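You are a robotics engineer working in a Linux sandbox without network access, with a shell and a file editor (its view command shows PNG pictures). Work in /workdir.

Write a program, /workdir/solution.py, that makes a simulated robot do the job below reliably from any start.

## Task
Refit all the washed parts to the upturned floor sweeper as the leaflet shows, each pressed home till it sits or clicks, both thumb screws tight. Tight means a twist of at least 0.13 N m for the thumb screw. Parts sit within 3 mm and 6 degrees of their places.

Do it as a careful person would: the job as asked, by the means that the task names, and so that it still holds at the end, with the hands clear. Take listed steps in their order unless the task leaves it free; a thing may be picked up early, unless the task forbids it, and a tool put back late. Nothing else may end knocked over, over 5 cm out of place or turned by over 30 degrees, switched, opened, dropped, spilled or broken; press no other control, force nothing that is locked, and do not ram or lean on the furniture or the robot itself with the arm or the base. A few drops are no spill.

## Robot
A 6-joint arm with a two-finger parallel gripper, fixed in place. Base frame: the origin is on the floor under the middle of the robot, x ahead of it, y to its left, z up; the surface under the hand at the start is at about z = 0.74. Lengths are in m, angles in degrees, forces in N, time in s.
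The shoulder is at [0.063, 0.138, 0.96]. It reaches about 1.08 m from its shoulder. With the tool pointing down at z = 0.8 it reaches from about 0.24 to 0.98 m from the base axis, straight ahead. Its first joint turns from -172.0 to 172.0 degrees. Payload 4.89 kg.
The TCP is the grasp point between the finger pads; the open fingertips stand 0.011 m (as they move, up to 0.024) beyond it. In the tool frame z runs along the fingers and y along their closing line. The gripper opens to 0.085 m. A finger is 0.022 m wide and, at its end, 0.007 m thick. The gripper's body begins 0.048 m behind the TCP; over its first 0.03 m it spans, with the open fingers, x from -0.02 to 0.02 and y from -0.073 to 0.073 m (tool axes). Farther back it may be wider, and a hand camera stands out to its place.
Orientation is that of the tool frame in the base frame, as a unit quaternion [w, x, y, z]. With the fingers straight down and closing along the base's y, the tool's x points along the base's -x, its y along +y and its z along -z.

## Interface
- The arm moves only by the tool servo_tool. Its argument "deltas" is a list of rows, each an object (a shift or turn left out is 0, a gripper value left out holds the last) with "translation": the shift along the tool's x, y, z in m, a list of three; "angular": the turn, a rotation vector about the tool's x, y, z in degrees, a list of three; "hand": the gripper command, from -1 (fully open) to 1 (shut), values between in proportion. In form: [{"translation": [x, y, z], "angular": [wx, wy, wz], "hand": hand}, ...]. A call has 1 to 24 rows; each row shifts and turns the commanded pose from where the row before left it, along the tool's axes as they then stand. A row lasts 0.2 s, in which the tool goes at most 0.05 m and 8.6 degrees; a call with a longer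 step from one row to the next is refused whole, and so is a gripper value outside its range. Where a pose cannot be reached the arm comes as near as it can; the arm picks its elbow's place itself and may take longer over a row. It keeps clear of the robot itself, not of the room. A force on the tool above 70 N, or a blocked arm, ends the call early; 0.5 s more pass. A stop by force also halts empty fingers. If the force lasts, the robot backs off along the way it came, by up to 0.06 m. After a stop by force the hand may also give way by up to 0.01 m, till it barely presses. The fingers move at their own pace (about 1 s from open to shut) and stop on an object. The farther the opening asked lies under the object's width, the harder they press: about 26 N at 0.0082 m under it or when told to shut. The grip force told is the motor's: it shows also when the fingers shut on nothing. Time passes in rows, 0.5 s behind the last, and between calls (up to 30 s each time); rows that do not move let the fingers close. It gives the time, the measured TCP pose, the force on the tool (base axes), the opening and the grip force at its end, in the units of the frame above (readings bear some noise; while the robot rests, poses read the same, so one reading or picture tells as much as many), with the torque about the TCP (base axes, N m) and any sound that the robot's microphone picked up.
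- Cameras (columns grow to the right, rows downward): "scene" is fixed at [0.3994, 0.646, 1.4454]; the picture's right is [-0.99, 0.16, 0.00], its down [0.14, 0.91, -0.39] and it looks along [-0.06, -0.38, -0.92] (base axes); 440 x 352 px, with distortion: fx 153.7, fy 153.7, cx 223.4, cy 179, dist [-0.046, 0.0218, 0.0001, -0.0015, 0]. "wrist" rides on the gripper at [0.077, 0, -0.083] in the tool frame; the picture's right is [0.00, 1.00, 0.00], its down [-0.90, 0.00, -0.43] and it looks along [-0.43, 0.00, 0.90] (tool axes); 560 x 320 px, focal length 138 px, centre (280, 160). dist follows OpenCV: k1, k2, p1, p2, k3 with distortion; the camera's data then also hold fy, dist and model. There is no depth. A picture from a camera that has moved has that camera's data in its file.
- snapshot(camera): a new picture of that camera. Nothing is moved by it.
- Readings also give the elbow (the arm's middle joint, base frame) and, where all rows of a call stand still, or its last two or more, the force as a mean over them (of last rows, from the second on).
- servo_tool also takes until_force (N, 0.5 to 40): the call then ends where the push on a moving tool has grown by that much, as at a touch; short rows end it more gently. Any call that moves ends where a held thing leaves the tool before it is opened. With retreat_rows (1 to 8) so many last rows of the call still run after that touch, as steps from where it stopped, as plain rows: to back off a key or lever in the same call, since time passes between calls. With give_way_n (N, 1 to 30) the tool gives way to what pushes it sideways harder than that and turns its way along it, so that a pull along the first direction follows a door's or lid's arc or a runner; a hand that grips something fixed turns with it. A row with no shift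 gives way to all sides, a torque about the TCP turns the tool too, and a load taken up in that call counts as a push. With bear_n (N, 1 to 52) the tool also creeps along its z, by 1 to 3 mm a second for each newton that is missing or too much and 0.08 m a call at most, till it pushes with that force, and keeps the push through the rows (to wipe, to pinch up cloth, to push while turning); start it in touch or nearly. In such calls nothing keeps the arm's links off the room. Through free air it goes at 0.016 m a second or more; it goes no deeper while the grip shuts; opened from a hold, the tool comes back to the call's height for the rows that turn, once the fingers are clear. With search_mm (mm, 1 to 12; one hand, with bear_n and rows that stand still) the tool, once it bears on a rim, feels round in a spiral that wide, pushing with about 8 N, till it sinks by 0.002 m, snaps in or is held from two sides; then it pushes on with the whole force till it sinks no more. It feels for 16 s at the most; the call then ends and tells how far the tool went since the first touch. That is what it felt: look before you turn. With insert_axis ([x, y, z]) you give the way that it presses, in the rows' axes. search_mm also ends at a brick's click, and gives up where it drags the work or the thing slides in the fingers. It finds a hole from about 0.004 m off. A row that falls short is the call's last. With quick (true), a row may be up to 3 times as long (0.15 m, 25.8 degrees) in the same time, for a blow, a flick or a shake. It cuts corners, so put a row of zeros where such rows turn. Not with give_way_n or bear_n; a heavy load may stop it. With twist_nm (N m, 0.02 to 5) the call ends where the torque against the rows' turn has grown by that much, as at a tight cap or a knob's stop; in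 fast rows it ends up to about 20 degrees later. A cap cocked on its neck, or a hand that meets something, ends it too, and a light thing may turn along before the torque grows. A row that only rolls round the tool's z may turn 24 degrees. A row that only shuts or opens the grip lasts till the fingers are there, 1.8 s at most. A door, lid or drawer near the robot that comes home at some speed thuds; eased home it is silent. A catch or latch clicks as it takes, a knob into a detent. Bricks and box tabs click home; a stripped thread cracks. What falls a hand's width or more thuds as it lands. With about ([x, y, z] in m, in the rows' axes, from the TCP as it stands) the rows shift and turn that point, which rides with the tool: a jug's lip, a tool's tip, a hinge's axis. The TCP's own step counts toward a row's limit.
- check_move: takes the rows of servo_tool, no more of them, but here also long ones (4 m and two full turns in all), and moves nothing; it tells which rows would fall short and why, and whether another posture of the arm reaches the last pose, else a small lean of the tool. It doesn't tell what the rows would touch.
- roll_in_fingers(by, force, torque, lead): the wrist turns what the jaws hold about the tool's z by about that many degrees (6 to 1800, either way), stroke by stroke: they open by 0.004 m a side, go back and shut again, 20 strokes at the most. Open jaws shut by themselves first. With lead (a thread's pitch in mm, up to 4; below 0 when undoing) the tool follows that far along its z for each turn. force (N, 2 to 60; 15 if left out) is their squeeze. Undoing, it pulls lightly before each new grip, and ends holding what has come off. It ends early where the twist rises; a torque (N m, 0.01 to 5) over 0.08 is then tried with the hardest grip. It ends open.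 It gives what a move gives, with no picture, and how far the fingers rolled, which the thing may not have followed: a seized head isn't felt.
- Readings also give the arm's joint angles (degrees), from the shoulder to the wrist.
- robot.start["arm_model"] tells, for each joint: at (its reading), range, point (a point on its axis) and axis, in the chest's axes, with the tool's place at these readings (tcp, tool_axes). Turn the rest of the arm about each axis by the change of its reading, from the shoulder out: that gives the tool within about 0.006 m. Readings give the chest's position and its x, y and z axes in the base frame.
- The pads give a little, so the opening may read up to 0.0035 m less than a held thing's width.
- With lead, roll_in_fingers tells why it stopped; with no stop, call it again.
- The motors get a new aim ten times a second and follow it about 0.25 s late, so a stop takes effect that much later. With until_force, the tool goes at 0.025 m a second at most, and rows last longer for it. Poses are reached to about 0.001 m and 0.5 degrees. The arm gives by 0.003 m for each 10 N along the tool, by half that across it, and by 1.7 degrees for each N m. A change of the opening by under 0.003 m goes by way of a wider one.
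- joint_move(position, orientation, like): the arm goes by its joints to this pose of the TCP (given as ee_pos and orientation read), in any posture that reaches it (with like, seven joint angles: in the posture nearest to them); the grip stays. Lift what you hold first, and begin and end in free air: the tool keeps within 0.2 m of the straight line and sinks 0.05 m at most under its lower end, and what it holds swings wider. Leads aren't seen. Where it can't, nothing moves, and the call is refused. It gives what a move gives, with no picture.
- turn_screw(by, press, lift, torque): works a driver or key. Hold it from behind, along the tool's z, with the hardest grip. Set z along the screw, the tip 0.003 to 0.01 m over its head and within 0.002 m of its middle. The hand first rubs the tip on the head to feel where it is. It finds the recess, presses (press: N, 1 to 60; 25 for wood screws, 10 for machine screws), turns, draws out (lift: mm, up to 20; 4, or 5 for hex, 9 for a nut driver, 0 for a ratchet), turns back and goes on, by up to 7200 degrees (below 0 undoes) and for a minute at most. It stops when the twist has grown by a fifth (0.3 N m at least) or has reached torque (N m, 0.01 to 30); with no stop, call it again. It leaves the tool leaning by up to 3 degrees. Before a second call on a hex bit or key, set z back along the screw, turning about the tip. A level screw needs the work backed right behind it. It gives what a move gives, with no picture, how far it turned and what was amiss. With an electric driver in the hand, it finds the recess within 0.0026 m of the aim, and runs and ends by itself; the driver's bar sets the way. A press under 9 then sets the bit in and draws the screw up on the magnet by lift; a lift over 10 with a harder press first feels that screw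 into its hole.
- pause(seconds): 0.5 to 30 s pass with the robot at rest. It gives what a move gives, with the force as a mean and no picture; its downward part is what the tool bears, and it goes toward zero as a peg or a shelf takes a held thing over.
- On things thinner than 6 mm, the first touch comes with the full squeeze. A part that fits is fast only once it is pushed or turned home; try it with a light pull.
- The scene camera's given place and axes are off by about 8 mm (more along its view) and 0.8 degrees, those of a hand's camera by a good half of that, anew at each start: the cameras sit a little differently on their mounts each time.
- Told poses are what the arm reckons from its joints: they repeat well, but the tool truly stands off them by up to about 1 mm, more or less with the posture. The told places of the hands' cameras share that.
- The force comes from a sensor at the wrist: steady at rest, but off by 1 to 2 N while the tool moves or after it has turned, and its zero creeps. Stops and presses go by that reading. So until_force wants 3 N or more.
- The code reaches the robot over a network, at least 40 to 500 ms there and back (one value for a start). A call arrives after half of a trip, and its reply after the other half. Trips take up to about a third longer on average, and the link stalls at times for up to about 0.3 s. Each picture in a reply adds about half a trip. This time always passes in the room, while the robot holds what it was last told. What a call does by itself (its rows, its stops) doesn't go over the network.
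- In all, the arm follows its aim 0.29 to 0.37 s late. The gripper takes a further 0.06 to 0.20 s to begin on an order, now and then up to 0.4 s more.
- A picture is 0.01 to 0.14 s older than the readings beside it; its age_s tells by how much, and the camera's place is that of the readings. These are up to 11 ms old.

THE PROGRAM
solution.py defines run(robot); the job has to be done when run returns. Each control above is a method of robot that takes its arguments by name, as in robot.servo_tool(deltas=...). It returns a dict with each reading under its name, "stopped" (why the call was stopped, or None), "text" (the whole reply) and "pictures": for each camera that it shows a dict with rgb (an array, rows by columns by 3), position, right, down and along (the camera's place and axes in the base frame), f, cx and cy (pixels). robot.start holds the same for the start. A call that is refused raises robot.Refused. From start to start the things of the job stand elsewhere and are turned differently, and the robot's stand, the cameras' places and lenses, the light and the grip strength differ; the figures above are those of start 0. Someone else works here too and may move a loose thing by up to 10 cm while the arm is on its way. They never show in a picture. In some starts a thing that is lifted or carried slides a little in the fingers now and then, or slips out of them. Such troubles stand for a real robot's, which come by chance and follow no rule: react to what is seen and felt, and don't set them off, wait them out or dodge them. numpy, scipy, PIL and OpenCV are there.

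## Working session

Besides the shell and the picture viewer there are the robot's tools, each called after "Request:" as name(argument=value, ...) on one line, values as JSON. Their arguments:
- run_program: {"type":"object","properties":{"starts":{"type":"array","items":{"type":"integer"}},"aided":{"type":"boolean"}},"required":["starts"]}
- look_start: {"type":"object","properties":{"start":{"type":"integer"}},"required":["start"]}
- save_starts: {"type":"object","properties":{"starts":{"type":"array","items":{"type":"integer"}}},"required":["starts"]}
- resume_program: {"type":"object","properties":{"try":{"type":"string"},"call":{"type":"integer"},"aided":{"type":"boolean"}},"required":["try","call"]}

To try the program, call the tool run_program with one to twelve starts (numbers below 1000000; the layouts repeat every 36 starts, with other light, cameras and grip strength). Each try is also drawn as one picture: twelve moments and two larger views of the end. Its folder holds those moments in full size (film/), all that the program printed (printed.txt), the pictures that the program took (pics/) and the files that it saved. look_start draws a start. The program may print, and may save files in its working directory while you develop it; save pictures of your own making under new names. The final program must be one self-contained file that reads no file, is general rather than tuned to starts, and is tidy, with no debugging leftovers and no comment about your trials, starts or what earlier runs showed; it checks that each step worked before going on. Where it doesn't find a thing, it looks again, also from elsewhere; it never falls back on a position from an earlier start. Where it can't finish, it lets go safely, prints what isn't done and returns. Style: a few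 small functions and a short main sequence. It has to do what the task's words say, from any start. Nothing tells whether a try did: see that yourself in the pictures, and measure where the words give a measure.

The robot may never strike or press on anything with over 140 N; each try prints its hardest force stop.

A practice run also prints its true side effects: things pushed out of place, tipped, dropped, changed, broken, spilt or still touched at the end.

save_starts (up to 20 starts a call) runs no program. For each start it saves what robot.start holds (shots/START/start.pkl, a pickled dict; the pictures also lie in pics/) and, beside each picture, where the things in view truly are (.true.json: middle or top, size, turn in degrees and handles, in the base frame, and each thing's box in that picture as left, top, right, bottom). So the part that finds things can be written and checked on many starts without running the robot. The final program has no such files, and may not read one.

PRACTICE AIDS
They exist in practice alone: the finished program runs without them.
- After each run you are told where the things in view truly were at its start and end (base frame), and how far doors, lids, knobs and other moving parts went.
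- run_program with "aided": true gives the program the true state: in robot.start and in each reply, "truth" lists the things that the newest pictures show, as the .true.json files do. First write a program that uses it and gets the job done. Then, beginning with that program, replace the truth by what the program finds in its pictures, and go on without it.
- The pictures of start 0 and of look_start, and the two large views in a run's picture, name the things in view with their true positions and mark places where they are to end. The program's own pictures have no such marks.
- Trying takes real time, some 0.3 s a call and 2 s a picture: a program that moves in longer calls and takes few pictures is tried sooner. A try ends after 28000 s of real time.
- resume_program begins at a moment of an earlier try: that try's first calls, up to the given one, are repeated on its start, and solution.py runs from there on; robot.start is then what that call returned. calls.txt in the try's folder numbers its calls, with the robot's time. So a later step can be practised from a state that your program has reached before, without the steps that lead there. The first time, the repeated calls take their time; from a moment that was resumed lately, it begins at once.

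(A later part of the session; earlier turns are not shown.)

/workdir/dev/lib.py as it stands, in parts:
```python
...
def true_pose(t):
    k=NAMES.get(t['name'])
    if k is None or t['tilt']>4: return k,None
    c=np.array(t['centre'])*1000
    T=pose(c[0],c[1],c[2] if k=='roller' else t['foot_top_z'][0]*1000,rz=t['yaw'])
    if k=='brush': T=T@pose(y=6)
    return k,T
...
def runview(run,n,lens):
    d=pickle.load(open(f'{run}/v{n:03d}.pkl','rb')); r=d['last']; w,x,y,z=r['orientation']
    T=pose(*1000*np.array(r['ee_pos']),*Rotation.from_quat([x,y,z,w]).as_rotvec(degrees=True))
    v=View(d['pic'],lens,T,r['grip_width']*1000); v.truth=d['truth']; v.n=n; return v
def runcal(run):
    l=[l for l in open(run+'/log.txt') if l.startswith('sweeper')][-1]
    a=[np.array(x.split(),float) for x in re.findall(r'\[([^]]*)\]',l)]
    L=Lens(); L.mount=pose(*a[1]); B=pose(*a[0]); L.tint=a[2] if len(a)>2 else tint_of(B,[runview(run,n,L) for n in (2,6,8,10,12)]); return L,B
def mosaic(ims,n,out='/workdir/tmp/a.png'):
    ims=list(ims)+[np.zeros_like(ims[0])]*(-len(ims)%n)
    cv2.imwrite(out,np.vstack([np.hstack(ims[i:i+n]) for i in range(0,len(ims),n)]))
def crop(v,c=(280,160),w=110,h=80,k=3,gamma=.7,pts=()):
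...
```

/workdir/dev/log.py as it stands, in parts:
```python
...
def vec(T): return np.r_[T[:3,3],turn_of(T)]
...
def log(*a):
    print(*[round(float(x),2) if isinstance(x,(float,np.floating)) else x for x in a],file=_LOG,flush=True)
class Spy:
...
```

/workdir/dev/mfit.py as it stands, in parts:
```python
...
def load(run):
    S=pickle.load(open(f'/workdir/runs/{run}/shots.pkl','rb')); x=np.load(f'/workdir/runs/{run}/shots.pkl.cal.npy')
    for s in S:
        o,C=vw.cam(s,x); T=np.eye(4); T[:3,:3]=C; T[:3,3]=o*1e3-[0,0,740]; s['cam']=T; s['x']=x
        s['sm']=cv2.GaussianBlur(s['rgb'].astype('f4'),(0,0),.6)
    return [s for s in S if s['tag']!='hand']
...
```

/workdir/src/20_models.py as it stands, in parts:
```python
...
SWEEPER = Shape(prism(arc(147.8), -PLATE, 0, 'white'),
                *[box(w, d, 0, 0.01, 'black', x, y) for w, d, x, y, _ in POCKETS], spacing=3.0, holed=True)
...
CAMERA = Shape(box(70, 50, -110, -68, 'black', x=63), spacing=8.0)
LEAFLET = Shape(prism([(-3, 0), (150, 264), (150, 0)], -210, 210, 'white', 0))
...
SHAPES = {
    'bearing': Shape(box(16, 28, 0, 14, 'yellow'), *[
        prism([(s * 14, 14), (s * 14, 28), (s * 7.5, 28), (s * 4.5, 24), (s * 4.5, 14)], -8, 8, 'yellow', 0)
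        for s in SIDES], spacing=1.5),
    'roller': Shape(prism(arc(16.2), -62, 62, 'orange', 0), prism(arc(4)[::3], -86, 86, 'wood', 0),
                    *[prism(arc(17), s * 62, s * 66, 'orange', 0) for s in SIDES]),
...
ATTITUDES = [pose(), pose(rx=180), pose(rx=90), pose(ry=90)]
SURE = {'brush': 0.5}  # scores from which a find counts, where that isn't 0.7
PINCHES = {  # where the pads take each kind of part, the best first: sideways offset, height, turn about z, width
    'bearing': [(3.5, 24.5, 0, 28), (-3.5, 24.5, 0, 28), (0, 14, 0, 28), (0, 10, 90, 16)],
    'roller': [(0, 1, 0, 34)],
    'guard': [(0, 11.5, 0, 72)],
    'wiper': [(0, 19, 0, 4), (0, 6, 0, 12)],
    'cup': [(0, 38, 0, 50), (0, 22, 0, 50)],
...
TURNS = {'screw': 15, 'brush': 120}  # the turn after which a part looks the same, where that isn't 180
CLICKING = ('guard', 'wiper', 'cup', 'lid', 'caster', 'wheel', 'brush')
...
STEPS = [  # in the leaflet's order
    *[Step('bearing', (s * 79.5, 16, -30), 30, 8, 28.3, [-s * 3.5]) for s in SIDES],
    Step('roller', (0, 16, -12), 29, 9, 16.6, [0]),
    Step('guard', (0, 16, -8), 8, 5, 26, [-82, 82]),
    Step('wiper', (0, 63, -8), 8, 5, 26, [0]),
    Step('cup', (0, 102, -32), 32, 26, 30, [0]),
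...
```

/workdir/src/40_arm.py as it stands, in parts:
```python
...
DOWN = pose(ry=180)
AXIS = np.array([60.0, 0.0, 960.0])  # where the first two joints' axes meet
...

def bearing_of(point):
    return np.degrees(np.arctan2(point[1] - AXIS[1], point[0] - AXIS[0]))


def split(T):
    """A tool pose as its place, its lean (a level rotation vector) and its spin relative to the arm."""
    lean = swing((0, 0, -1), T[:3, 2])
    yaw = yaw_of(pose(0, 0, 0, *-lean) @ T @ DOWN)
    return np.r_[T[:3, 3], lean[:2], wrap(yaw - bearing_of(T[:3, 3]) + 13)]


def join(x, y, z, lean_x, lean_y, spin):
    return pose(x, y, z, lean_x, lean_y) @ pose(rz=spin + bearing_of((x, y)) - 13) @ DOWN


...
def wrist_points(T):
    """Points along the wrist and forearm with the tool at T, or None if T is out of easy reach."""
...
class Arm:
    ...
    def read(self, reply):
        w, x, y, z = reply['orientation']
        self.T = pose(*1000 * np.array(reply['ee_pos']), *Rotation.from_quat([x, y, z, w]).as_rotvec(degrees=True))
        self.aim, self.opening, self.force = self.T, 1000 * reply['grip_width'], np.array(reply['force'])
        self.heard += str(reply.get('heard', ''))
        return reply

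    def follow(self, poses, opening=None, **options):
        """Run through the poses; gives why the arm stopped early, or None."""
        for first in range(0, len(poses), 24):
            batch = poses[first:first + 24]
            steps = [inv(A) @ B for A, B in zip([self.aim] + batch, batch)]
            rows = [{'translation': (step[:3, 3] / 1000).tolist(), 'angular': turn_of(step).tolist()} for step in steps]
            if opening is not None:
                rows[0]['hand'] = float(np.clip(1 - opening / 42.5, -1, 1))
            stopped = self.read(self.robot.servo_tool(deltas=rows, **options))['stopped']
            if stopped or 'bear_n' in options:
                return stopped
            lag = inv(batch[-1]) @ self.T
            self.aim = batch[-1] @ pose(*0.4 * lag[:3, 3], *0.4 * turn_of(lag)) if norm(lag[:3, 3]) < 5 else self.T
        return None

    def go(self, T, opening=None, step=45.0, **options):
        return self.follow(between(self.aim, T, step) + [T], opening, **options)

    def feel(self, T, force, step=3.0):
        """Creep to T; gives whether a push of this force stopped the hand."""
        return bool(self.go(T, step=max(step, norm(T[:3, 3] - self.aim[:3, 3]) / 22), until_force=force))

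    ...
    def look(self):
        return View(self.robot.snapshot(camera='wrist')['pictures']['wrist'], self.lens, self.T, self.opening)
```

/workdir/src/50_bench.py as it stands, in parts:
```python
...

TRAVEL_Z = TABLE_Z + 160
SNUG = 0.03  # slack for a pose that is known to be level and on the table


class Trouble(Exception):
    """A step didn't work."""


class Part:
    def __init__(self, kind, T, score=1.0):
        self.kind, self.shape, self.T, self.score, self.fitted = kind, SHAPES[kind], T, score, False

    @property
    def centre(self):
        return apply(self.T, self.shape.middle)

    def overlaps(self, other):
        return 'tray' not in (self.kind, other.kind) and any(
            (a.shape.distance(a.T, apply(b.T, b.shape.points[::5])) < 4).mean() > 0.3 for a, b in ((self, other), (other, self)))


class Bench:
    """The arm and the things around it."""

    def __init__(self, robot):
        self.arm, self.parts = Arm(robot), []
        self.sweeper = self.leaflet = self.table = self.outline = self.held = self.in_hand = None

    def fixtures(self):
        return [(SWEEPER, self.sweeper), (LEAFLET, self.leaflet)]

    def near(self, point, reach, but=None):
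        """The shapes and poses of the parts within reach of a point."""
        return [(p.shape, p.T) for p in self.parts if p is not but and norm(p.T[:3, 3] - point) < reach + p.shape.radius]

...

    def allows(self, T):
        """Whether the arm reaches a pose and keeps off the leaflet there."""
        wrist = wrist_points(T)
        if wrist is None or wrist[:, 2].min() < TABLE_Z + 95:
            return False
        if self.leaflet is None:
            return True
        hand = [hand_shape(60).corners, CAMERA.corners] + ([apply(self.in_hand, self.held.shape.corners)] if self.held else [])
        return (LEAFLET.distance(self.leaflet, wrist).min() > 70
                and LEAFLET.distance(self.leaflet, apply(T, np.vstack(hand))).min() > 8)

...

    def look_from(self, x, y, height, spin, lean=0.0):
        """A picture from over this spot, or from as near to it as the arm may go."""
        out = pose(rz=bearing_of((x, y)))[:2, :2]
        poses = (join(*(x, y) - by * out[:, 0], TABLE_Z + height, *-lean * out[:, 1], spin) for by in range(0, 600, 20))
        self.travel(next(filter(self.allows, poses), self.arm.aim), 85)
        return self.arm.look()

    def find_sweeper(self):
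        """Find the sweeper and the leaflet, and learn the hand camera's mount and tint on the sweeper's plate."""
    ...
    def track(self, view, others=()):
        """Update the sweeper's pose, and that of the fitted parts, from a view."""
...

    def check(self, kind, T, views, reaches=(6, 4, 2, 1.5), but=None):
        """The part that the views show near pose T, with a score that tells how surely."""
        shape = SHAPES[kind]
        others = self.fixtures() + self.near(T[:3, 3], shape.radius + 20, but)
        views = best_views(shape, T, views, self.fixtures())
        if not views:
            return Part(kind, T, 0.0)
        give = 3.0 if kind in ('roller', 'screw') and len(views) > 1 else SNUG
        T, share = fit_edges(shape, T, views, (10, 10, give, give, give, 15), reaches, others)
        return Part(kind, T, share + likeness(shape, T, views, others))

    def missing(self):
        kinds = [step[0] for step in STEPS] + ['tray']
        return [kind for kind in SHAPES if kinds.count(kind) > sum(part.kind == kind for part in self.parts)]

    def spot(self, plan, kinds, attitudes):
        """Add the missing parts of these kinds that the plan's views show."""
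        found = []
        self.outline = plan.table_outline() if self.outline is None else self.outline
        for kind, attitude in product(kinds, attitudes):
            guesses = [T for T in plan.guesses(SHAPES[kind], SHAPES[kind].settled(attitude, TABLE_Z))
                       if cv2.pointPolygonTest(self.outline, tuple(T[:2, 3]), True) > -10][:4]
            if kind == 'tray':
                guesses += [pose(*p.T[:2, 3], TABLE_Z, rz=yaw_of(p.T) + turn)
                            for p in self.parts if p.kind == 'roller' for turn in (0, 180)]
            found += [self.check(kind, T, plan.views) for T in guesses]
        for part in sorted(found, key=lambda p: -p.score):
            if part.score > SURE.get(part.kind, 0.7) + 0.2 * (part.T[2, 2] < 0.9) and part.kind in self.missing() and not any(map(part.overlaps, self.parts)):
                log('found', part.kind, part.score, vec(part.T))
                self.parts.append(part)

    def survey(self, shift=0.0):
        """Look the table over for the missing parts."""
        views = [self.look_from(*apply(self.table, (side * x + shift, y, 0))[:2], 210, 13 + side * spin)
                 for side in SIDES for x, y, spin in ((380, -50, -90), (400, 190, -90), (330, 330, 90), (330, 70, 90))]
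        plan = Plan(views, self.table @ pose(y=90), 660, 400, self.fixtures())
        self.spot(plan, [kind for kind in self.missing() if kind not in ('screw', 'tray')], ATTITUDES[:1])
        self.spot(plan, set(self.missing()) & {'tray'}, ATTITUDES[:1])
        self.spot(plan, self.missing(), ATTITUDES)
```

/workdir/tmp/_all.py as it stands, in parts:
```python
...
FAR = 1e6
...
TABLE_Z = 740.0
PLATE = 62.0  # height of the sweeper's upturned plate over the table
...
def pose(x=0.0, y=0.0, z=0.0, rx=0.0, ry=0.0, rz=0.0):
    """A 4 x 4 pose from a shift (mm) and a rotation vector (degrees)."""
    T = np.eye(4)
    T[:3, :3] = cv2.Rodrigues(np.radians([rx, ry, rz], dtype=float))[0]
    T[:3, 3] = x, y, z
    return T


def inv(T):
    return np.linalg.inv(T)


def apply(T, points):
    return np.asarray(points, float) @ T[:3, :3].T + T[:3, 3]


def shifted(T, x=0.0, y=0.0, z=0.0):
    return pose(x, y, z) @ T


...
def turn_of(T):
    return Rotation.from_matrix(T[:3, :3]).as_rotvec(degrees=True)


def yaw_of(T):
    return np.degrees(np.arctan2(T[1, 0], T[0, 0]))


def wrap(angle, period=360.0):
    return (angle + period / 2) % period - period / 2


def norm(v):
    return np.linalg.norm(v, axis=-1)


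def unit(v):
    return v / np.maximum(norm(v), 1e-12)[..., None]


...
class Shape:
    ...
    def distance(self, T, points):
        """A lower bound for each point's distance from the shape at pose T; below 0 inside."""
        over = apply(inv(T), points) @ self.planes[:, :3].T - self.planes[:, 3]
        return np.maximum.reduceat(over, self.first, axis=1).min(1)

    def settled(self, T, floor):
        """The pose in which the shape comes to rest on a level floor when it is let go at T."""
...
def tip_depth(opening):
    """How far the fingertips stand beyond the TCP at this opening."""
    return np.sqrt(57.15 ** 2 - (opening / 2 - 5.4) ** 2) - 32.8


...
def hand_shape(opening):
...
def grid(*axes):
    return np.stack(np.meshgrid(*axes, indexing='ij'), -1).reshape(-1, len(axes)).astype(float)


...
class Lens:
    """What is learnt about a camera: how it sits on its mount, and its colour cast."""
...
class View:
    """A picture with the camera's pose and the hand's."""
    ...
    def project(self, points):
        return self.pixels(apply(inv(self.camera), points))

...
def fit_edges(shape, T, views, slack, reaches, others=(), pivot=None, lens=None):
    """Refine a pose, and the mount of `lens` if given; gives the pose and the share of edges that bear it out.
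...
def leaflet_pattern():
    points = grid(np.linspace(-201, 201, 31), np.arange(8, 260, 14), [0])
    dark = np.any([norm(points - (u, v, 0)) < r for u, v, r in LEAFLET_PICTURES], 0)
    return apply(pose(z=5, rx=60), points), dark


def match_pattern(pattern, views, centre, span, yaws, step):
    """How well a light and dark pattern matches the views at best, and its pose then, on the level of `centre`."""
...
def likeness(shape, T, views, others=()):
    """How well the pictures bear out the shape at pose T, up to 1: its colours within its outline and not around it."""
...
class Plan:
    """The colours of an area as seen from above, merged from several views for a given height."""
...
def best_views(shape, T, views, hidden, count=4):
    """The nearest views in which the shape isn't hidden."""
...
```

```bash
cd /workdir && cat > dev/sub.py <<'E'
def sub(f,a,b):
    f='/workdir/src/'+f if '/' not in f else f
    s=open(f).read(); assert s.count(a)==1,(f,a,s.count(a)); open(f,'w').write(s.replace(a,b))
def between(f,a,b,new):
    f='/workdir/src/'+f if '/' not in f else f
    s=open(f).read(); i=s.index(a); j=s.index(b,i) if b else len(s); open(f,'w').write(s[:i]+new+s[j:])
E
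./py - <<'E'
from dev.sub import *
sub('50_bench.py','''class Trouble(Exception):
    """A step didn't work."""


''','')
sub('40_arm.py','''def bearing_of(point):''','''class Trouble(Exception):
    """Something didn't work."""


def bearing_of(point):''')
sub('40_arm.py','''            if stopped or 'bear_n' in options:
''','''            if stopped and ('left the tool' in stopped or not options):
                raise Trouble(stopped)
            if stopped or 'bear_n' in options:
''')
sub('40_arm.py','''gives why the arm stopped early, or None.''','''gives why a feeling move ended early, or None.''')
sub('50_bench.py','''TRAVEL_Z = TABLE_Z + 160
''','')
between('50_bench.py','    def allows(self, T):','    def look_from(','''    def load(self):
        """The corners of the hand and of what it holds, in the tool's frame."""
        held = [apply(self.in_hand, self.held.shape.corners)] if self.held else []
        return np.vstack([hand_shape(60).corners, CAMERA.corners] + held)

    def allows(self, T):
        """Whether the arm reaches a pose and keeps off the leaflet there."""
        wrist = wrist_points(T)
        if wrist is None or wrist[:, 2].min() < TABLE_Z + 95:
            return False
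        return self.leaflet is None or (LEAFLET.distance(self.leaflet, wrist).min() > 70
                                        and LEAFLET.distance(self.leaflet, apply(T, self.load())).min() > 8)

    def clears(self, T):
        """Whether the hand and what it holds pass over the parts."""
        loads = [(self.held.shape, T @ self.in_hand)] if self.held else []
        return all(self.room(shape, place, self.held) > 2 for shape, place in loads + [(hand_shape(85), T)])

    def route(self, A, B):
        """Poses from A to B that rise over the parts and go round the leaflet."""
        ceiling = 18 + max([TABLE_Z + PLATE + 10] + [apply(p.T, p.shape.corners)[:, 2].max() for p in self.parts if p is not self.held])
        for ways_in in sorted(product(range(0, 400, 70), repeat=2), key=sum):
            a, b = (shifted(T, *-by * unit(T[:2, 3] - AXIS[:2]), max(0, ceiling - apply(T, self.load())[:, 2].min()))
                    for T, by in zip((A, B), ways_in))
            up, over, down = ([] if np.allclose(P, Q) else between(P, Q, 30 if self.held else 45) for P, Q in ((A, a), (a, b), (b, B)))
            slanting = (up if ways_in[0] else []) + (down if ways_in[1] else [])
            if all(map(self.allows, (up + over + down)[1:])) and all(map(self.clears, slanting)):
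                return up + [a] + over + [b] + down + [B]
        raise Trouble('no way round the leaflet')

    def travel(self, T):
        self.arm.follow(self.route(self.arm.aim, T), None if self.held else 85)

''')
sub('50_bench.py','self.arm.aim), 85)','self.arm.aim))')
between('50_bench.py','    def check(self, kind','    def missing(','''    def check(self, kind, T, views, but=None):
        """The part that the views show near pose T, with a score that tells how surely."""
        shape = SHAPES[kind]
        others = self.fixtures() + self.near(T[:3, 3], shape.radius + 20, but)
        views = best_views(shape, T, views, self.fixtures())
        if not views:
            return Part(kind, T, 0.0)
        tilt = 6.0 if Part(kind, T).askew and len(views) > 1 else SNUG
        rise = 4.0 if kind == 'screw' and len(views) > 1 else tilt
        T, share = fit_edges(shape, T, views, (10, 10, rise, tilt, tilt, 15), (6, 4, 2, 1.5), others)
        return Part(kind, T, share + likeness(shape, T, views, others))

''')
between('50_bench.py','class Part:','    def overlaps(','''class Part:
    def __init__(self, kind, T, score=1.0):
        if kind == 'roller':
            T = pose(*T[:3, 3], rz=yaw_of(T)) @ pose(ry=-np.degrees(np.arcsin(T[2, 0])))
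        self.kind, self.shape, self.T, self.score, self.fitted = kind, SHAPES[kind], T, score, False

    @property
    def centre(self):
        return apply(self.T, self.shape.middle)

    @property
    def askew(self):
        """Whether the part may lie otherwise than flat on the table."""
        return self.kind == 'roller' or not np.allclose(self.shape.settled(self.T, TABLE_Z), self.T, atol=0.02, rtol=0.001)

    @property
    def sure(self):
        return self.score > SURE.get(self.kind, 0.7) + 0.2 * (self.T[2, 2] < 0.9)

''')
sub('50_bench.py','part.score > SURE.get(part.kind, 0.7) + 0.2 * (part.T[2, 2] < 0.9) and','part.sure and')
between('50_bench.py','    def survey(',None,'''    def survey(self, shift=0.0):
        """Look the table over for the missing parts."""
        right = [(90, -130, 0), (380, -50, -90), (400, 190, -90), (330, 330, 90), (330, 70, 90)]
        views = [self.look_from(*apply(self.table, (x + shift, y, 0))[:2], 210, 13 + spin)
                 for x, y, spin in [(-x, y, -spin) for x, y, spin in right[::-1]] + right]
        plan = Plan(views, self.table @ pose(y=90), 660, 400, self.fixtures())
        self.spot(plan, [kind for kind in self.missing() if kind not in ('screw', 'tray')], ATTITUDES[:1])
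        self.spot(plan, set(self.missing()) & {'tray'}, ATTITUDES[:1])
        self.spot(plan, self.missing(), ATTITUDES)

    def search(self, point):
        """Look afresh at the loose parts round a point, and for those that are missing."""
        over = pose(*point, rz=bearing_of(point))
        views = [self.look_from(*apply(over, (x, y, 0))[:2], 190, 13 + spin) for x, y, spin in ((10, -20, 80), (-10, 0, 0), (10, 20, -80))]
        for part in [p for p in self.parts if not p.fitted and p.kind != 'tray' and norm((p.centre - point)[:2]) < 120]:
            seen = self.check(part.kind, part.T, views, part)
            log('recheck', part.kind, seen.score, vec(inv(part.T) @ seen.T))
            part.T = seen.T
            if not seen.sure:
                self.parts.remove(part)
        self.spot(Plan(views, over, 260, 260, self.fixtures()), self.missing(), ATTITUDES)

    def loose(self, kind):
        """The nearest loose part of this kind."""
        for shift in (50, -50, None):
            parts = [part for part in self.parts if part.kind == kind and not part.fitted]
            if parts:
                return min(parts, key=lambda part: norm(part.centre - AXIS))
            if shift:
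                self.survey(shift)
        raise Trouble(f'no {kind} is to be seen')

    def free_spots(self, part):
        """Spots on the table, to either side of the sweeper, with room for this part and the hand."""
        points = apply(self.table, grid(np.arange(-480, 481, 20), np.arange(-200, 201, 20), [8]))
        gaps = [shape.distance(T, points) for shape, T in self.near(AXIS, FAR, part)] + [
            SWEEPER.distance(self.sweeper, points) - 20, LEAFLET.distance(self.leaflet, points) - 40, 900 - norm((points - AXIS)[:, :2]),
            [cv2.pointPolygonTest(self.outline, tuple(point[:2]), True) for point in points]]
        merit = np.min(gaps, 0).clip(max=part.shape.radius + 60) - 0.03 * norm(points - part.centre)
        return [half[m.argmax()] for half, m in zip(np.array_split(points, 2), np.array_split(merit, 2))]
''')
E
cat > src/60_handle.py <<'E'
# ---------------------------------------------------------------- choosing a grip

BITE = 5.0  # how far the fingertips reach beyond the middle of a pinch
HOVER = 55.0
Move = namedtuple('Move', 'grip goal final')  # a final goal is in the sweeper's frame; any other is a rest on the table


class Grip:
    """A way to hold a part: the tool's pose in the part's frame, and the width between the pads."""

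    def __init__(self, rank, pinch, flip, lean, slide):
        offset, height, turn, self.width = pinch
        self.cost = 4 * rank + abs(slide)
        self.pads = pose(slide, 0, tip_depth(self.width) - BITE)
        self.tool = pose(rz=turn) @ pose(offset, 0, height, rz=flip) @ DOWN @ pose(ry=lean) @ inv(self.pads)

    def room(self, bench, part, tool, margin):
        """The hand's clearance with the fingers up to this much wider than the part."""
        hands = [hand_shape(round(min(85, self.width + extra))) for extra in (0, margin)]
        return min(bench.room(shape, tool, part) for shape in hands + [CAMERA])


@lru_cache(maxsize=None)
def grips_of(kind):
    grips = [Grip(0 if kind in TURNS else rank, pinch, *way)
             for rank, pinch in enumerate(PINCHES[kind]) for way in product((0, 180), range(-180, 180, 10), (0, -6, 6))]
    return [grip for grip in grips if hand_shape(round(grip.width + 3)).distance(grip.tool, SHAPES[kind].points).min() > 0]


def lean_of(tool):
    return np.degrees(np.arccos(np.clip(-tool[2, 2], -1, 1)))


def strain(tool):
    return lean_of(tool) + 300 * abs(tool[2, 1]) + max(0, abs(split(tool)[5]) - 90) / 20


def cramp(room):
    return 20 * max(0, 0.5 - room)


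def flips_left(kind, T):
    """How many quarter turns in the hand a part that lies like this needs to stand upright."""
    level = any(abs((T @ pose(rz=pinch[2]))[2, 1]) < 0.4 for pinch in PINCHES[kind])
    return 0 if T[2, 2] > 0.7 else 1 if T[2, 2] > -0.7 and level else 2


def rests(bench, part):
    """Poses on the table that bring the part nearer to being fitted, each with its cost."""
    spots = bench.free_spots(part)
    for attitude in ATTITUDES:
        rest = part.shape.settled(attitude, TABLE_Z)
        rest, flips = shifted(rest, *-apply(rest, part.shape.middle)[:2]), flips_left(part.kind, rest)
        if flips < max(1, flips_left(part.kind, part.T)):
            for spot, yaw in product(spots, range(0, 360, 45)):
                goal = pose(*spot[:2], rz=yaw) @ rest
                yield 100 * (1 + flips) + 0.02 * norm(spot - part.centre) + cramp(bench.room(part.shape, shifted(goal, z=8), part) - 7), goal


def holds(bench, part):
    """The grips that the hand can take on the part as it lies, each with its cost."""
    for grip in grips_of(part.kind):
        tool = part.T @ grip.tool
        if lean_of(tool) < 62 and abs(tool[2, 1]) < 0.4 and bench.allows(tool) and bench.allows(shifted(tool, z=HOVER)):
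            yield grip.cost + strain(tool), grip


def choose(bench, part, grips, step=None):
    """The best move for a part: to its place in this step if there's a good grip for that, else to a rest on the table."""
    goals = [(cost, goal, 3, False) for cost, goal in rests(bench, part)]
    goals += [(0, bench.sweeper @ pose(*step.place), step.inside, True)] if step else []
    turns = np.array([pose(rz=turn) for turn in range(0, 360, TURNS.get(part.kind, 180))])
    least, best = FAR, None
    for cost, grip in sorted(grips, key=lambda hold: hold[0]):
        if cost < least and step:
            cost += cramp(grip.room(bench, part, part.T @ grip.tool, 10))
        for extra, goal, lift, final in sorted(goals, key=lambda g: g[0]):
            if cost + extra >= least:
                break
            for turn in turns[(goal @ turns @ grip.tool)[:, 2, 2] < (-0.74 if final else -0.6)]:
                tool = shifted(goal @ turn @ grip.tool, z=lift)
                total = cost + extra + (2 if final else 1) * strain(tool)
                if total < least and bench.allows(tool) and bench.allows(shifted(tool, z=HOVER)):
                    total += cramp(grip.room(bench, part, tool, 4))
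                    if total < least:
                        least, best = total, Move(grip, (pose(*step.place) if final else goal) @ turn, final)
    if not best:
        raise Trouble(f'no way to hold the {part.kind}')
    log('grip', part.kind, least, best.final, vec(best.grip.tool @ DOWN), vec(best.goal))
    bench.cost = least  # log
    return best
E
cat > src/70_steps.py <<'E'
# ---------------------------------------------------------------- handling a part

def inspect(bench, part, grip):
    """Hover over the part and make sure of its pose."""
    hover = shifted(part.T @ grip.tool, z=HOVER)
    aside = shifted(hover, *-70 * unit((part.centre - AXIS)[:2]), 45)
    views = []
    for T in [aside, hover] if (part.askew or part.kind == 'screw') and bench.allows(aside) else [hover]:
        bench.travel(T)
        views.append(bench.arm.look())
    seen = bench.check(part.kind, part.T, views, part)
    log('close', seen.score, vec(inv(part.T) @ seen.T), truth(bench, part.kind, seen.T))
    if not seen.sure:
        raise Trouble('it is no longer where it was')
    part.T = seen.T


def take(bench, part, grip):
    arm, tool = bench.arm, part.T @ grip.tool
    arm.go(shifted(tool, z=HOVER - 10), grip.width + 10)
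    arm.feel(tool, 6, 5)
    if arm.T[2, 3] > tool[2, 3] + BITE + 1:
        grip.cost += 30
        raise Trouble('something is in the way of the fingers')
    arm.grip(0)
    x, _, z = apply(inv(arm.T @ grip.pads), (tool @ grip.pads)[:3, 3])
    log('in hand', x, z)
    if abs(arm.opening - grip.width) > 3:
        grip.cost += 30
        arm.grip(max(arm.opening, grip.width) + 10)
        raise Trouble('the fingers missed it')
    bench.held, bench.in_hand = part, pose(x, 0, z) @ inv(grip.tool)
    arm.go(shifted(arm.aim, z=HOVER), step=20)


def carry(bench, grip, T):
    """Bring the held part to pose T."""
    bench.travel(T @ inv(bench.in_hand))
    if bench.arm.opening < grip.width / 2:
        raise Trouble('it slipped out of the fingers')


def let_go(bench, by):
    part, bench.held = bench.held, None
    part.T = bench.arm.T @ bench.in_hand
    bench.arm.grip(bench.arm.opening + by)


def set_down(bench, move):
    arm, part = bench.arm, bench.held
    carry(bench, move.grip, shifted(move.goal, z=25))
    arm.feel(shifted(arm.aim, z=-30), 4)
    let_go(bench, 10)
    part.T = part.shape.settled(part.T, TABLE_Z)
    arm.go(shifted(arm.aim, z=HOVER))


def aim(bench, step, move):
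    """Hold the part over its place, and see both how it sits in the fingers and where the sweeper stands."""
    arm, shape = bench.arm, bench.held.shape
    for _ in range(3):
        carry(bench, move.grip, shifted(bench.sweeper @ move.goal, z=step.entry + 15))
        view, T, pads = arm.look(), arm.T @ bench.in_hand, arm.T @ move.grip.pads
        firm, firm_share = fit_edges(shape, T, [view], (0.5, 0.3, 0.05, 0.05, 0.05, 0.3), (3, 2, 1.5), pivot=pads)
        slid, slid_share = fit_edges(shape, T, [view], (5, 0.3, 4, 0.05, 6, 0.3), (9, 6, 4, 2, 1.5), pivot=pads)
        log('firm', firm_share, vec(inv(pads) @ firm @ inv(T) @ pads), 'slid', slid_share, vec(inv(pads) @ slid @ inv(T) @ pads))
        T = slid if slid_share > firm_share + 0.15 else firm
        log(truth(bench, step.kind, T))
        bench.in_hand = inv(arm.T) @ T
        bench.track(view, [(shape, T)])
        off = inv(bench.sweeper @ move.goal) @ T
        if norm(off[:2, 3]) < 6 and norm(turn_of(off)) < 5:
            return


def insert(bench, step, move):
    """Lower the held part into its place, feeling round where it meets a rim, and let go of it there."""
    arm, part = bench.arm, bench.held
    for search in (2.5, 4, 6):
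        aim(bench, step, move)
        tool = bench.sweeper @ move.goal @ inv(bench.in_hand)
        heights = np.arange(1.5, step.inside - 1, 0.5)
        end = next((h for h in heights if move.grip.room(bench, part, shifted(tool, z=h), 6) > 0.5), heights[-1])
        arm.go(shifted(tool, z=step.entry + 4))
        if arm.feel(shifted(tool, z=end), 5, 2) and arm.T[2, 3] > tool[2, 3] + end + 1:
            arm.feel(shifted(tool, z=end), 8, 2)
        log('end', end, 'off', vec(inv(bench.sweeper @ move.goal) @ arm.T @ bench.in_hand))
        if arm.T[2, 3] > tool[2, 3] + step.inside:
            arm.follow([arm.aim] * 2, bear_n=9, search_mm=search, insert_axis=(-arm.T[2, :3]).tolist())
            log('off', vec(inv(bench.sweeper @ move.goal) @ arm.T @ bench.in_hand))
        if arm.T[2, 3] < tool[2, 3] + step.inside:
            let_go(bench, 4)
            part.T = bench.sweeper @ move.goal
            arm.go(shifted(arm.aim, z=25))
            return
        arm.go(shifted(arm.aim, z=15))
    raise Trouble('it would not go in')


def over_top(bench, step, along, opening):
    """The upright tool pose at which the fingertips are level with the top of the fitted part."""
    T = bench.sweeper @ pose(*step.place) @ pose(along, 0, step.top + tip_depth(opening))
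    poses = [T @ pose(rz=turn) @ DOWN for turn in range(0, 360, 180 if step.kind == 'bearing' else 90)]
    return min(poses, key=lambda P: abs(split(P)[5] - split(bench.arm.aim)[5]) + FAR * (not bench.allows(P)))


def press_home(bench, step):
    """Press on the part till it sits at its height and, if it's one that clicks, has clicked."""
    arm, opening = bench.arm, 14 if step.kind == 'bearing' else 0
    arm.grip(opening)
    for force in (20, 35):
        proud = []
        for along in step.presses:
            T = over_top(bench, step, along, opening)
            above = shifted(T, z=max(step.inside + 8, arm.T[2, 3] - T[2, 3]))
            arm.go(above)
            arm.feel(shifted(T, z=-14), force, 5)
            proud.append(arm.T[2, 3] - T[2, 3])
            arm.go(above)
        log('proud', np.array(proud), arm.heard)
        seated = -3 < min(proud) and max(proud) < 2
        if seated and (step.kind not in CLICKING or 'snap' in arm.heard or force > 20):
            return
    raise Trouble(f'it stands {max(proud):.0f} mm proud')


def tighten(bench, step):
    """Turn a thumb screw that stands in its hole till it is tight."""
    arm = bench.arm
    arm.grip(35)
    T = join(*over_top(bench, step, 0, 24)[:3, 3], 0, 0, 0)
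    arm.go(shifted(T, z=12))
    arm.feel(shifted(T, z=-6), 6)
    for _ in range(6):
        arm.go(shifted(join(*split(T)[:5], split(arm.T)[5]), z=-6))
        stopped = arm.read(arm.robot.roll_in_fingers(by=1800, force=20, torque=0.18, lead=0.8))['stopped']
        if stopped:
            break
    arm.go(shifted(arm.aim, z=25))
    if 'torque asked for' not in str(stopped):
        raise Trouble(f'it did not come tight: {stopped}')


def recover(bench, part, grip):
    """After a mishap: put down what is held, draw back and look where things are now."""
    arm = bench.arm
    if bench.held and arm.opening > grip.width / 2:
        arm.go(shifted(arm.aim, z=20))
        part.T = arm.T @ bench.in_hand
        set_down(bench, choose(bench, part, [(0, grip)]))
        return
    if bench.held:
        part.T, bench.held = part.shape.settled(arm.T @ bench.in_hand, TABLE_Z), None
    arm.go(shifted(arm.aim, z=HOVER))
    bench.search(part.centre)


def refit(bench, step):
    """Do one step of the leaflet, trying again after any mishap."""
    for _ in range(10):
        part, move = bench.loose(step.kind), None
        log('=====', step.kind, vec(part.T))
        try:
            move = choose(bench, part, holds(bench, part), step)
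            inspect(bench, part, move.grip)
            take(bench, part, move.grip)
            if not move.final:
                set_down(bench, move)
                continue
            bench.arm.heard = ''
            insert(bench, step, move)
            (tighten if step.kind == 'screw' else press_home)(bench, step)
            part.fitted = True
            return
        except Trouble as trouble:
            print(f'{step.kind}: {trouble}')
            log('TROUBLE', trouble)
            recover(bench, part, move and move.grip)
    raise Trouble(f'the {step.kind} could not be fitted')


def stand_clear(bench):
    arm = bench.arm
    if bench.held:
        arm.feel(shifted(arm.aim, z=TABLE_Z - arm.T[2, 3]), 4)
        let_go(bench, 10)
    arm.go(shifted(arm.aim, z=60))
    arm.grip(85)


def run(robot):
    robot = Spy(robot)  # log
    bench, to_do = Bench(robot), list(STEPS)
    try:
        bench.find_sweeper()
        bench.survey()
        log('missing', bench.missing())
        while to_do:
            keep(bench)  # log
            refit(bench, to_do[0])
            to_do.pop(0)
        print('All parts are fitted and both screws are tight.')
    except (Trouble, robot.Refused) as trouble:
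        print(f'Stopped: {trouble}. Not fitted:', ', '.join(step.kind for step in to_do))
    stand_clear(bench)
E
cat >> dev/log.py <<'E'
TN={'bearing':'roller bearing','roller':'brush roller','battery':'battery pack','cover':'battery cover','filter':'pleated filter','wheel':'wheel unit','brush':'corner brush','screw':'thumb screw','guard':'roller guard','wiper':'wiper strip','caster':'front caster','cup':'dust cup','lid':'dust cup lid'}
def truth(bench,kind,T):
    ts=[t for t in bench.arm.robot.truth or [] if t['name']==TN[kind]]
    if not ts: return ''
    t=min(ts,key=lambda t:norm(np.array(t['centre'])*1000-T[:3,3]))
    return f"TRUE {apply(inv(T),np.array(t['centre'])*1000).round(1)} yaw {wrap(t['yaw']-yaw_of(T),180):.1f} tilt {t['tilt']} foot {t['foot_top_z'][0]*1000-802:.0f}"
def keep(b):
    pickle.dump(dict(parts=[(p.kind,p.T,p.score,p.fitted) for p in b.parts],sweeper=b.sweeper,leaflet=b.leaflet,table=b.table,outline=b.outline,mount=b.arm.lens.mount,tint=b.arm.lens.tint,n=b.arm.robot.n),open(f'state{b.arm.robot.n:03d}.pkl','wb'))
E
cat > dev/t_plan.py <<'E'
from dev.lib import *
def layout(s):
    ts={}
    for f in glob.glob(f'/workdir/shots/{s}/pics/*.true.json'):
        d=json.load(open(f)); d=d if isinstance(d,list) else d.get('things',d)
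        for t in d: ts[(t['name'],tuple(t['centre']))]=t
    return list(ts.values())
def fake(s):
    ts=layout(s); b=Bench.__new__(Bench); b.parts=[]; b.held=None
    st=pickle.load(open(f'/workdir/shots/{s}/start.pkl','rb'))
    for t in ts:
        c=np.array(t['centre'])*1000
        if 'body' in t['name']: b.sweeper=pose(c[0],c[1],802,rz=t['yaw'])
        k,T=true_pose(t)
        if k and T is None:
            if k=='roller': T=pose(*c,rz=t['yaw'])
            else: T=SHAPES[k].settled(pose(*c,rz=t['yaw'])@pose(rx=t['tilt'])@pose(z=-16),740)
        if k: b.parts.append(Part(k,T))
    out=pose(*b.sweeper[:2,3],740,rz=bearing_of(b.sweeper[:3,3])-90)
    v=View(st['pictures']['scene'],Lens())
    sc,b.leaflet=match_pattern(leaflet_pattern(),[v],apply(out,(0,250,0)),220,yaw_of(out)+np.arange(-45,46,9),14)
    b.table=out; b.outline=apply(out,[(-560,-220,0),(560,-220,0),(560,450,0),(-560,450,0)])[:,:2].astype('f4'); b.sc=sc
    return b
if __name__=='__main__':
  for s in map(int,sys.argv[1:]):
    b=fake(s); out=[]; t0=time.time()
    for step in STEPS:
        ps=[p for p in b.parts if p.kind==step.kind and not p.fitted]
        if not ps: p=Part(step.kind,pose()); b.parts.append(p)
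        else:
            p=min(ps,key=lambda p:norm(p.centre-AXIS))
            for _ in range(4):
                try: m=choose(b,p,holds(b,p),step)
                except Trouble: out.append(f'{p.kind}:NONE r{norm((p.centre-AXIS)[:2]):.0f} L{LEAFLET.distance(b.leaflet,[p.centre])[0]:.0f}'); break
                if b.cost>35: out.append(f'{p.kind}:{b.cost:.0f}{"" if m.final else "R"} l{lean_of(p.T@m.grip.tool):.0f} rm{m.grip.room(b,p,p.T@m.grip.tool,10):.0f}')
                if m.final: break
                p.T=m.goal
        p.T=b.sweeper@pose(*step.place); p.fitted=True
    print(s,f'{time.time()-t0:.0f}s {b.sc:.2f}',vec(inv(b.table)@b.leaflet)[[0,1,5]].round(),', '.join(out),flush=True)
E
(./py dev/t_plan.py $(seq 0 2 35) > tmp/p0 2>&1 & ./py dev/t_plan.py $(seq 1 2 35) > tmp/p1 2>&1; wait); sort -n tmp/p0 tmp/p1
```

```text
0 4s 0.67 [ 50. 236.  -9.] 
1 6s 0.67 [ 27. 251.   6.] bearing:343R l50 rm-5
2 3s 0.63 [-31. 210. -14.] 
3 2s 0.66 [  7. 207.  -9.] battery:NONE r980 L75
4 3s 0.65 [-66. 187.   3.] 
5 3s 0.66 [ -5. 246.  -6.] 
6 2s 0.46 [ 43. 195.   0.] 
7 2s 0.66 [-11. 221. -12.] cover:59 l0 rm-2, screw:90 l30 rm17
8 4s 0.59 [ 33. 205.  -6.] bearing:44 l10 rm6, screw:191R l40 rm1
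9 3s 0.66 [ -2. 191.  -2.] 
10 2s 0.66 [-76. 235.   2.] brush:106 l20 rm-2
11 7s 0.70 [-88. 223. -12.] screw:335R l60 rm-1, screw:126 l60 rm5
12 3s 0.52 [-61. 224.  -3.] battery:NONE r994 L81, wheel:64 l20 rm16
13 4s 0.68 [ 48. 249.  -9.] 
14 3s 0.62 [-18. 191.  -3.] bearing:60 l20 rm16
15 3s 0.68 [-126.  210.    0.] wheel:NONE r946 L86
16 3s 0.67 [ 45. 226.   3.] 
17 3s 0.67 [-77. 216.  -3.] 
18 12s 0.63 [ 37. 222.   0.] bearing:135R l10 rm3, screw:334R l60 rm-1, screw:126 l60 rm5, wheel:NONE r877 L42, brush:170 l40 rm-2
19 2s 0.68 [-29. 212. -12.] bearing:NONE r915 L55
20 4s 0.68 [-22. 228. -18.] bearing:NONE r1003 L90, roller:60 l20 rm10
21 4s 0.65 [-74. 221.   9.] battery:124 l40 rm19, wheel:60 l20 rm17
22 3s 0.63 [  0. 186.  -9.] cover:NONE r1001 L203
23 4s 0.55 [-59. 173.  -9.] bearing:135R l10 rm3, brush:117 l30 rm-1
24 3s 0.57 [-32. 169.  -2.] bearing:120 l40 rm14, brush:60 l20 rm1
25 2s 0.46 [-69. 226.   8.] brush:NONE r928 L69
26 2s 0.65 [ -8. 197.  -1.] 
27 3s 0.63 [-27. 213.   2.] 
28 3s 0.67 [ 17. 250.   6.] bearing:211R l50 rm5, wheel:64 l20 rm16, brush:60 l20 rm1
29 2s 0.69 [-20. 237. -18.] brush:117 l30 rm-1
30 3s 0.63 [ 11. 221.   5.] screw:128 l60 rm5, brush:66 l20 rm3
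31 3s 0.39 [ 51. 186. -19.] bearing:87 l0 rm-4
32 2s 0.67 [ 62. 253. -11.] bearing:144R l10 rm2
33 4s 0.66 [ 58. 254. -10.] filter:64 l20 rm20
34 2s 0.63 [-50. 249. -16.] 
35 3s 0.69 [-18. 194.   1.] brush:96 l30 rm2
```

```bash
cd /workdir && cat > tmp/q.py <<'E'
from dev.t_plan import *
ims=[]
for s,k in ((3,'battery'),(12,'battery'),(15,'wheel'),(18,'wheel'),(19,'bearing'),(20,'bearing'),(22,'cover'),(25,'brush'),(1,'bearing'),(31,'bearing'),(28,'bearing'),(7,'cover')):
    b=fake(s); im=np.full((330,400,3),255,np.uint8)
    def px(P): q=apply(inv(b.table),P); return np.c_[200+q[:,0]/3,200-q[:,1]/3].astype(np.int32)
    for sh,T,c in [(SWEEPER,b.sweeper,(200,200,200)),(LEAFLET,b.leaflet,(200,150,200))]+[(p.shape,p.T,(0,0,255) if p.kind==k else (120,120,120)) for p in b.parts]:
        for so in sh.solids: cv2.fillConvexPoly(im,cv2.convexHull(px(apply(T,so))),c)
    a=px([AXIS])[0]; cv2.circle(im,tuple(map(int,a)),int(926/3),(0,150,0))
    cv2.putText(im,f'{s} {k}',(5,15),0,.5,(0,0,0)); ims.append(im[20:290])
mosaic(ims,4)
E
./py tmp/q.py
```

```text
(no output)
```

View /workdir/tmp/a.png

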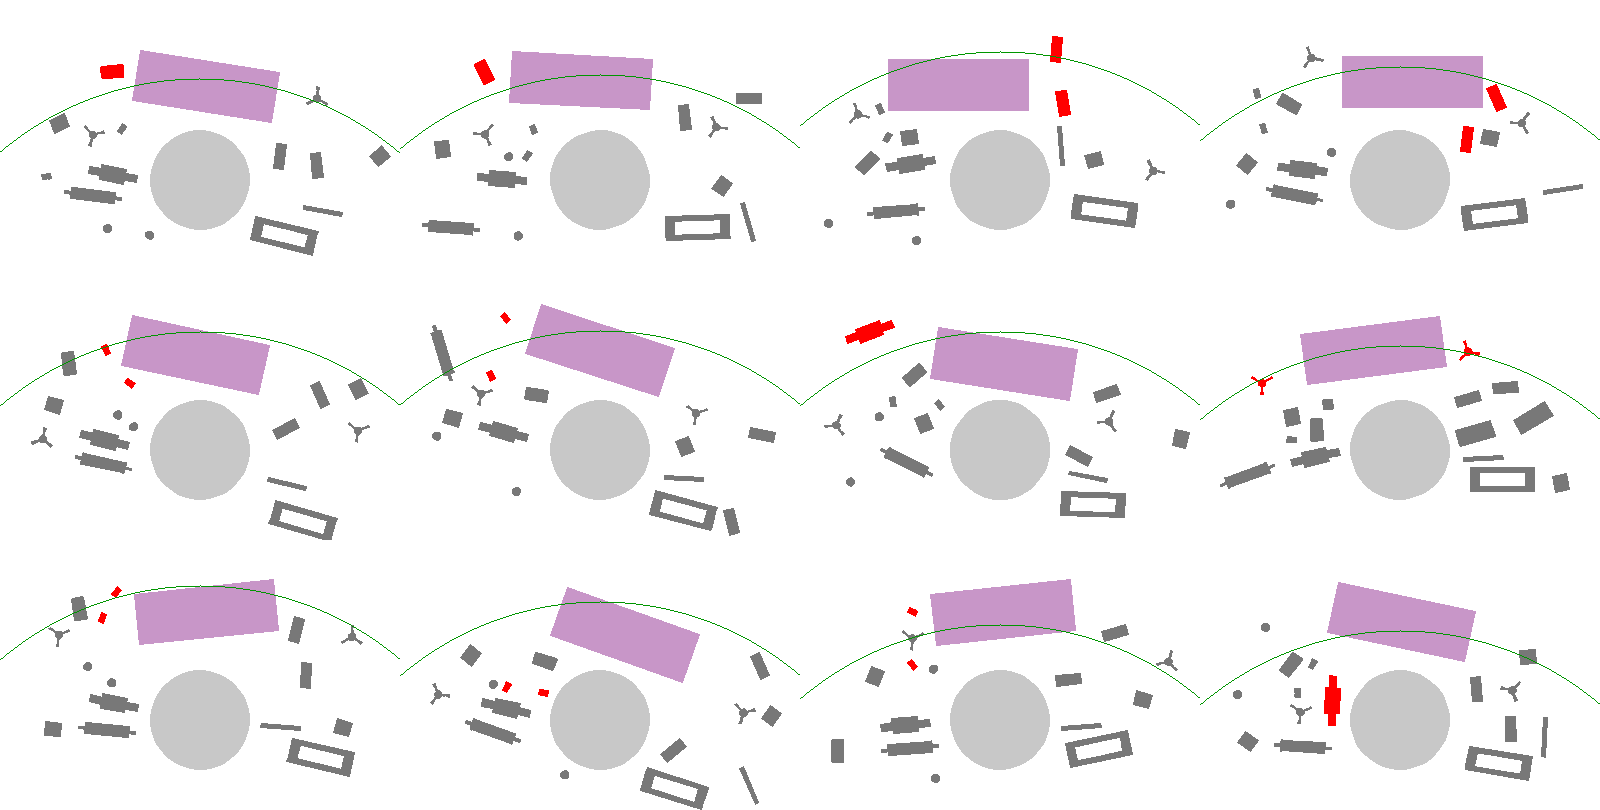

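Request:
look_start(start=15)

```text
clock: 0.0
ee_pos: [0.4859, 0.2943, 1.0237]
orientation: [0.0, 0.0, 1.0, 0.0]
force: [0.0, 0.0, 0.0]
moment: [0.0, 0.0, 0.0]
grip_width: 0.0851
gripper_force: 0.0
joint angles: [19.6, 3.6, 0.0, 104.0, 107.6, 90.0, 19.6]
elbow: [0.0819, 0.0151, 1.384]
chest position: [-0.0002, 0.0001, 0.96]
chest axes: [[1.0, 0.0, 0.0], [0.0, 1.0, 0.0], [0.0, 0.0, 1.0]]
pictures: runs/012_start15/pics/000_scene.png, runs/012_start15/pics/000_wrist.png
```

View /workdir/runs/012_start15/pics/000_scene.png

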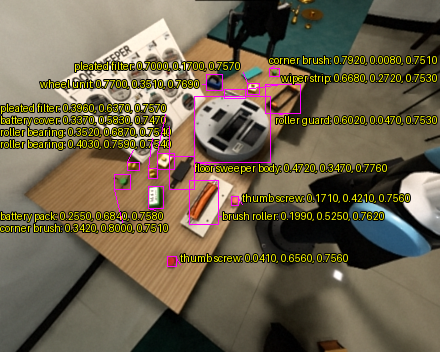

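```bash
cd /workdir && ./py - <<'E'
from dev.lib import *
st=pickle.load(open('shots/0/start.pkl','rb'))
print(st['arm_model'])
import glob
fs=sorted(glob.glob('runs/011_start2/film/*'));print(fs[:3],cv2.imread(fs[2]).shape)
E
```

```text
{'at': [-1.24, -0.95, 0.0, 100.4, 99.45, 89.99, -1.27], 'range': [[-170.0, 170.0], [-95.0, 112.0], [0.0, 0.0], [2.0, 164.0], [-66.0, 273.0], [-170.0, 170.0], [-175.0, 175.0]], 'point': [[0.06, 0.0, 0.0], [0.063, 0.138, 0.0], [0.063, 0.138, 0.0], [0.0531, 0.0072, 0.4249], [0.4397, -0.0012, 0.3606], [0.4425, 0.1257, 0.3606], [0.5425, 0.1236, 0.2606]], 'axis': [[0.0, 0.0, 1.0], [0.0217, 0.9998, 0.0], [0.0, 0.0, 0.0], [0.0217, 0.9998, 0.0], [-0.0217, -0.9998, 0.0], [-0.9998, 0.0217, 0.0], [0.0, 0.0001, -1.0]], 'slides': [False, False, False, False, False, False, False], 'tcp': [0.5425, 0.1236, 0.1185], 'tool_axes': [[-1.0, -0.0004, 0.0], [-0.0004, 1.0, 0.0001], [0.0, 0.0001, -1.0]]}
['runs/011_start2/film/00_0s.png', 'runs/011_start2/film/01_29s.png', 'runs/011_start2/film/02_61s.png'] (400, 640, 3)
```

```bash
cd /workdir && ./py - <<'E'
from dev.lib import *
ims=[]
for run,ns in (('runs/011_start2',(21,32)),('runs/011_start0',(21,32))):
    L,B=runcal(run)
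    have=[int(f[-7:-4]) for f in sorted(glob.glob(run+'/v*.pkl'))]
    out=pose(*B[:2,3],740,rz=bearing_of(B[:3,3])-90)
    sc,lf=match_pattern(leaflet_pattern(),[runview(run,have[1],L)],apply(out,(0,250,0)),220,yaw_of(out)+np.arange(-45,46,9),14)
    print(sc,vec(inv(out)@lf),[t for n in have[:14] for t in runview(run,n,L).truth if 'leaf' in t['name']][:1],vec(lf))
    for n in (have[8],have[12]):
        v=runview(run,n,L); ims.append(crop(v,w=280,h=160,k=1.4,pts=[(v.project(apply(lf,LEAFLET.points)),(255,0,255))]))
mosaic(ims,2)
E
```

```text
0.5374279012623372 [-39.99 216.63   0.     0.     0.    -9.  ] [{'name': 'leaflet', 'centre': [0.561, 0.712, 0.873], 'size': [0.42, 0.193, 0.265], 'yaw': -48.0, 'tilt': 0, 'foot_top_z': [0.74, 1.005]}] [492.21 650.3  740.     0.     0.   -45.55]
0.5346268013409734 [ 70.66 220.27   0.     0.     0.    -9.  ] [] [583.19 585.99 740.     0.     0.   -45.6 ]
```

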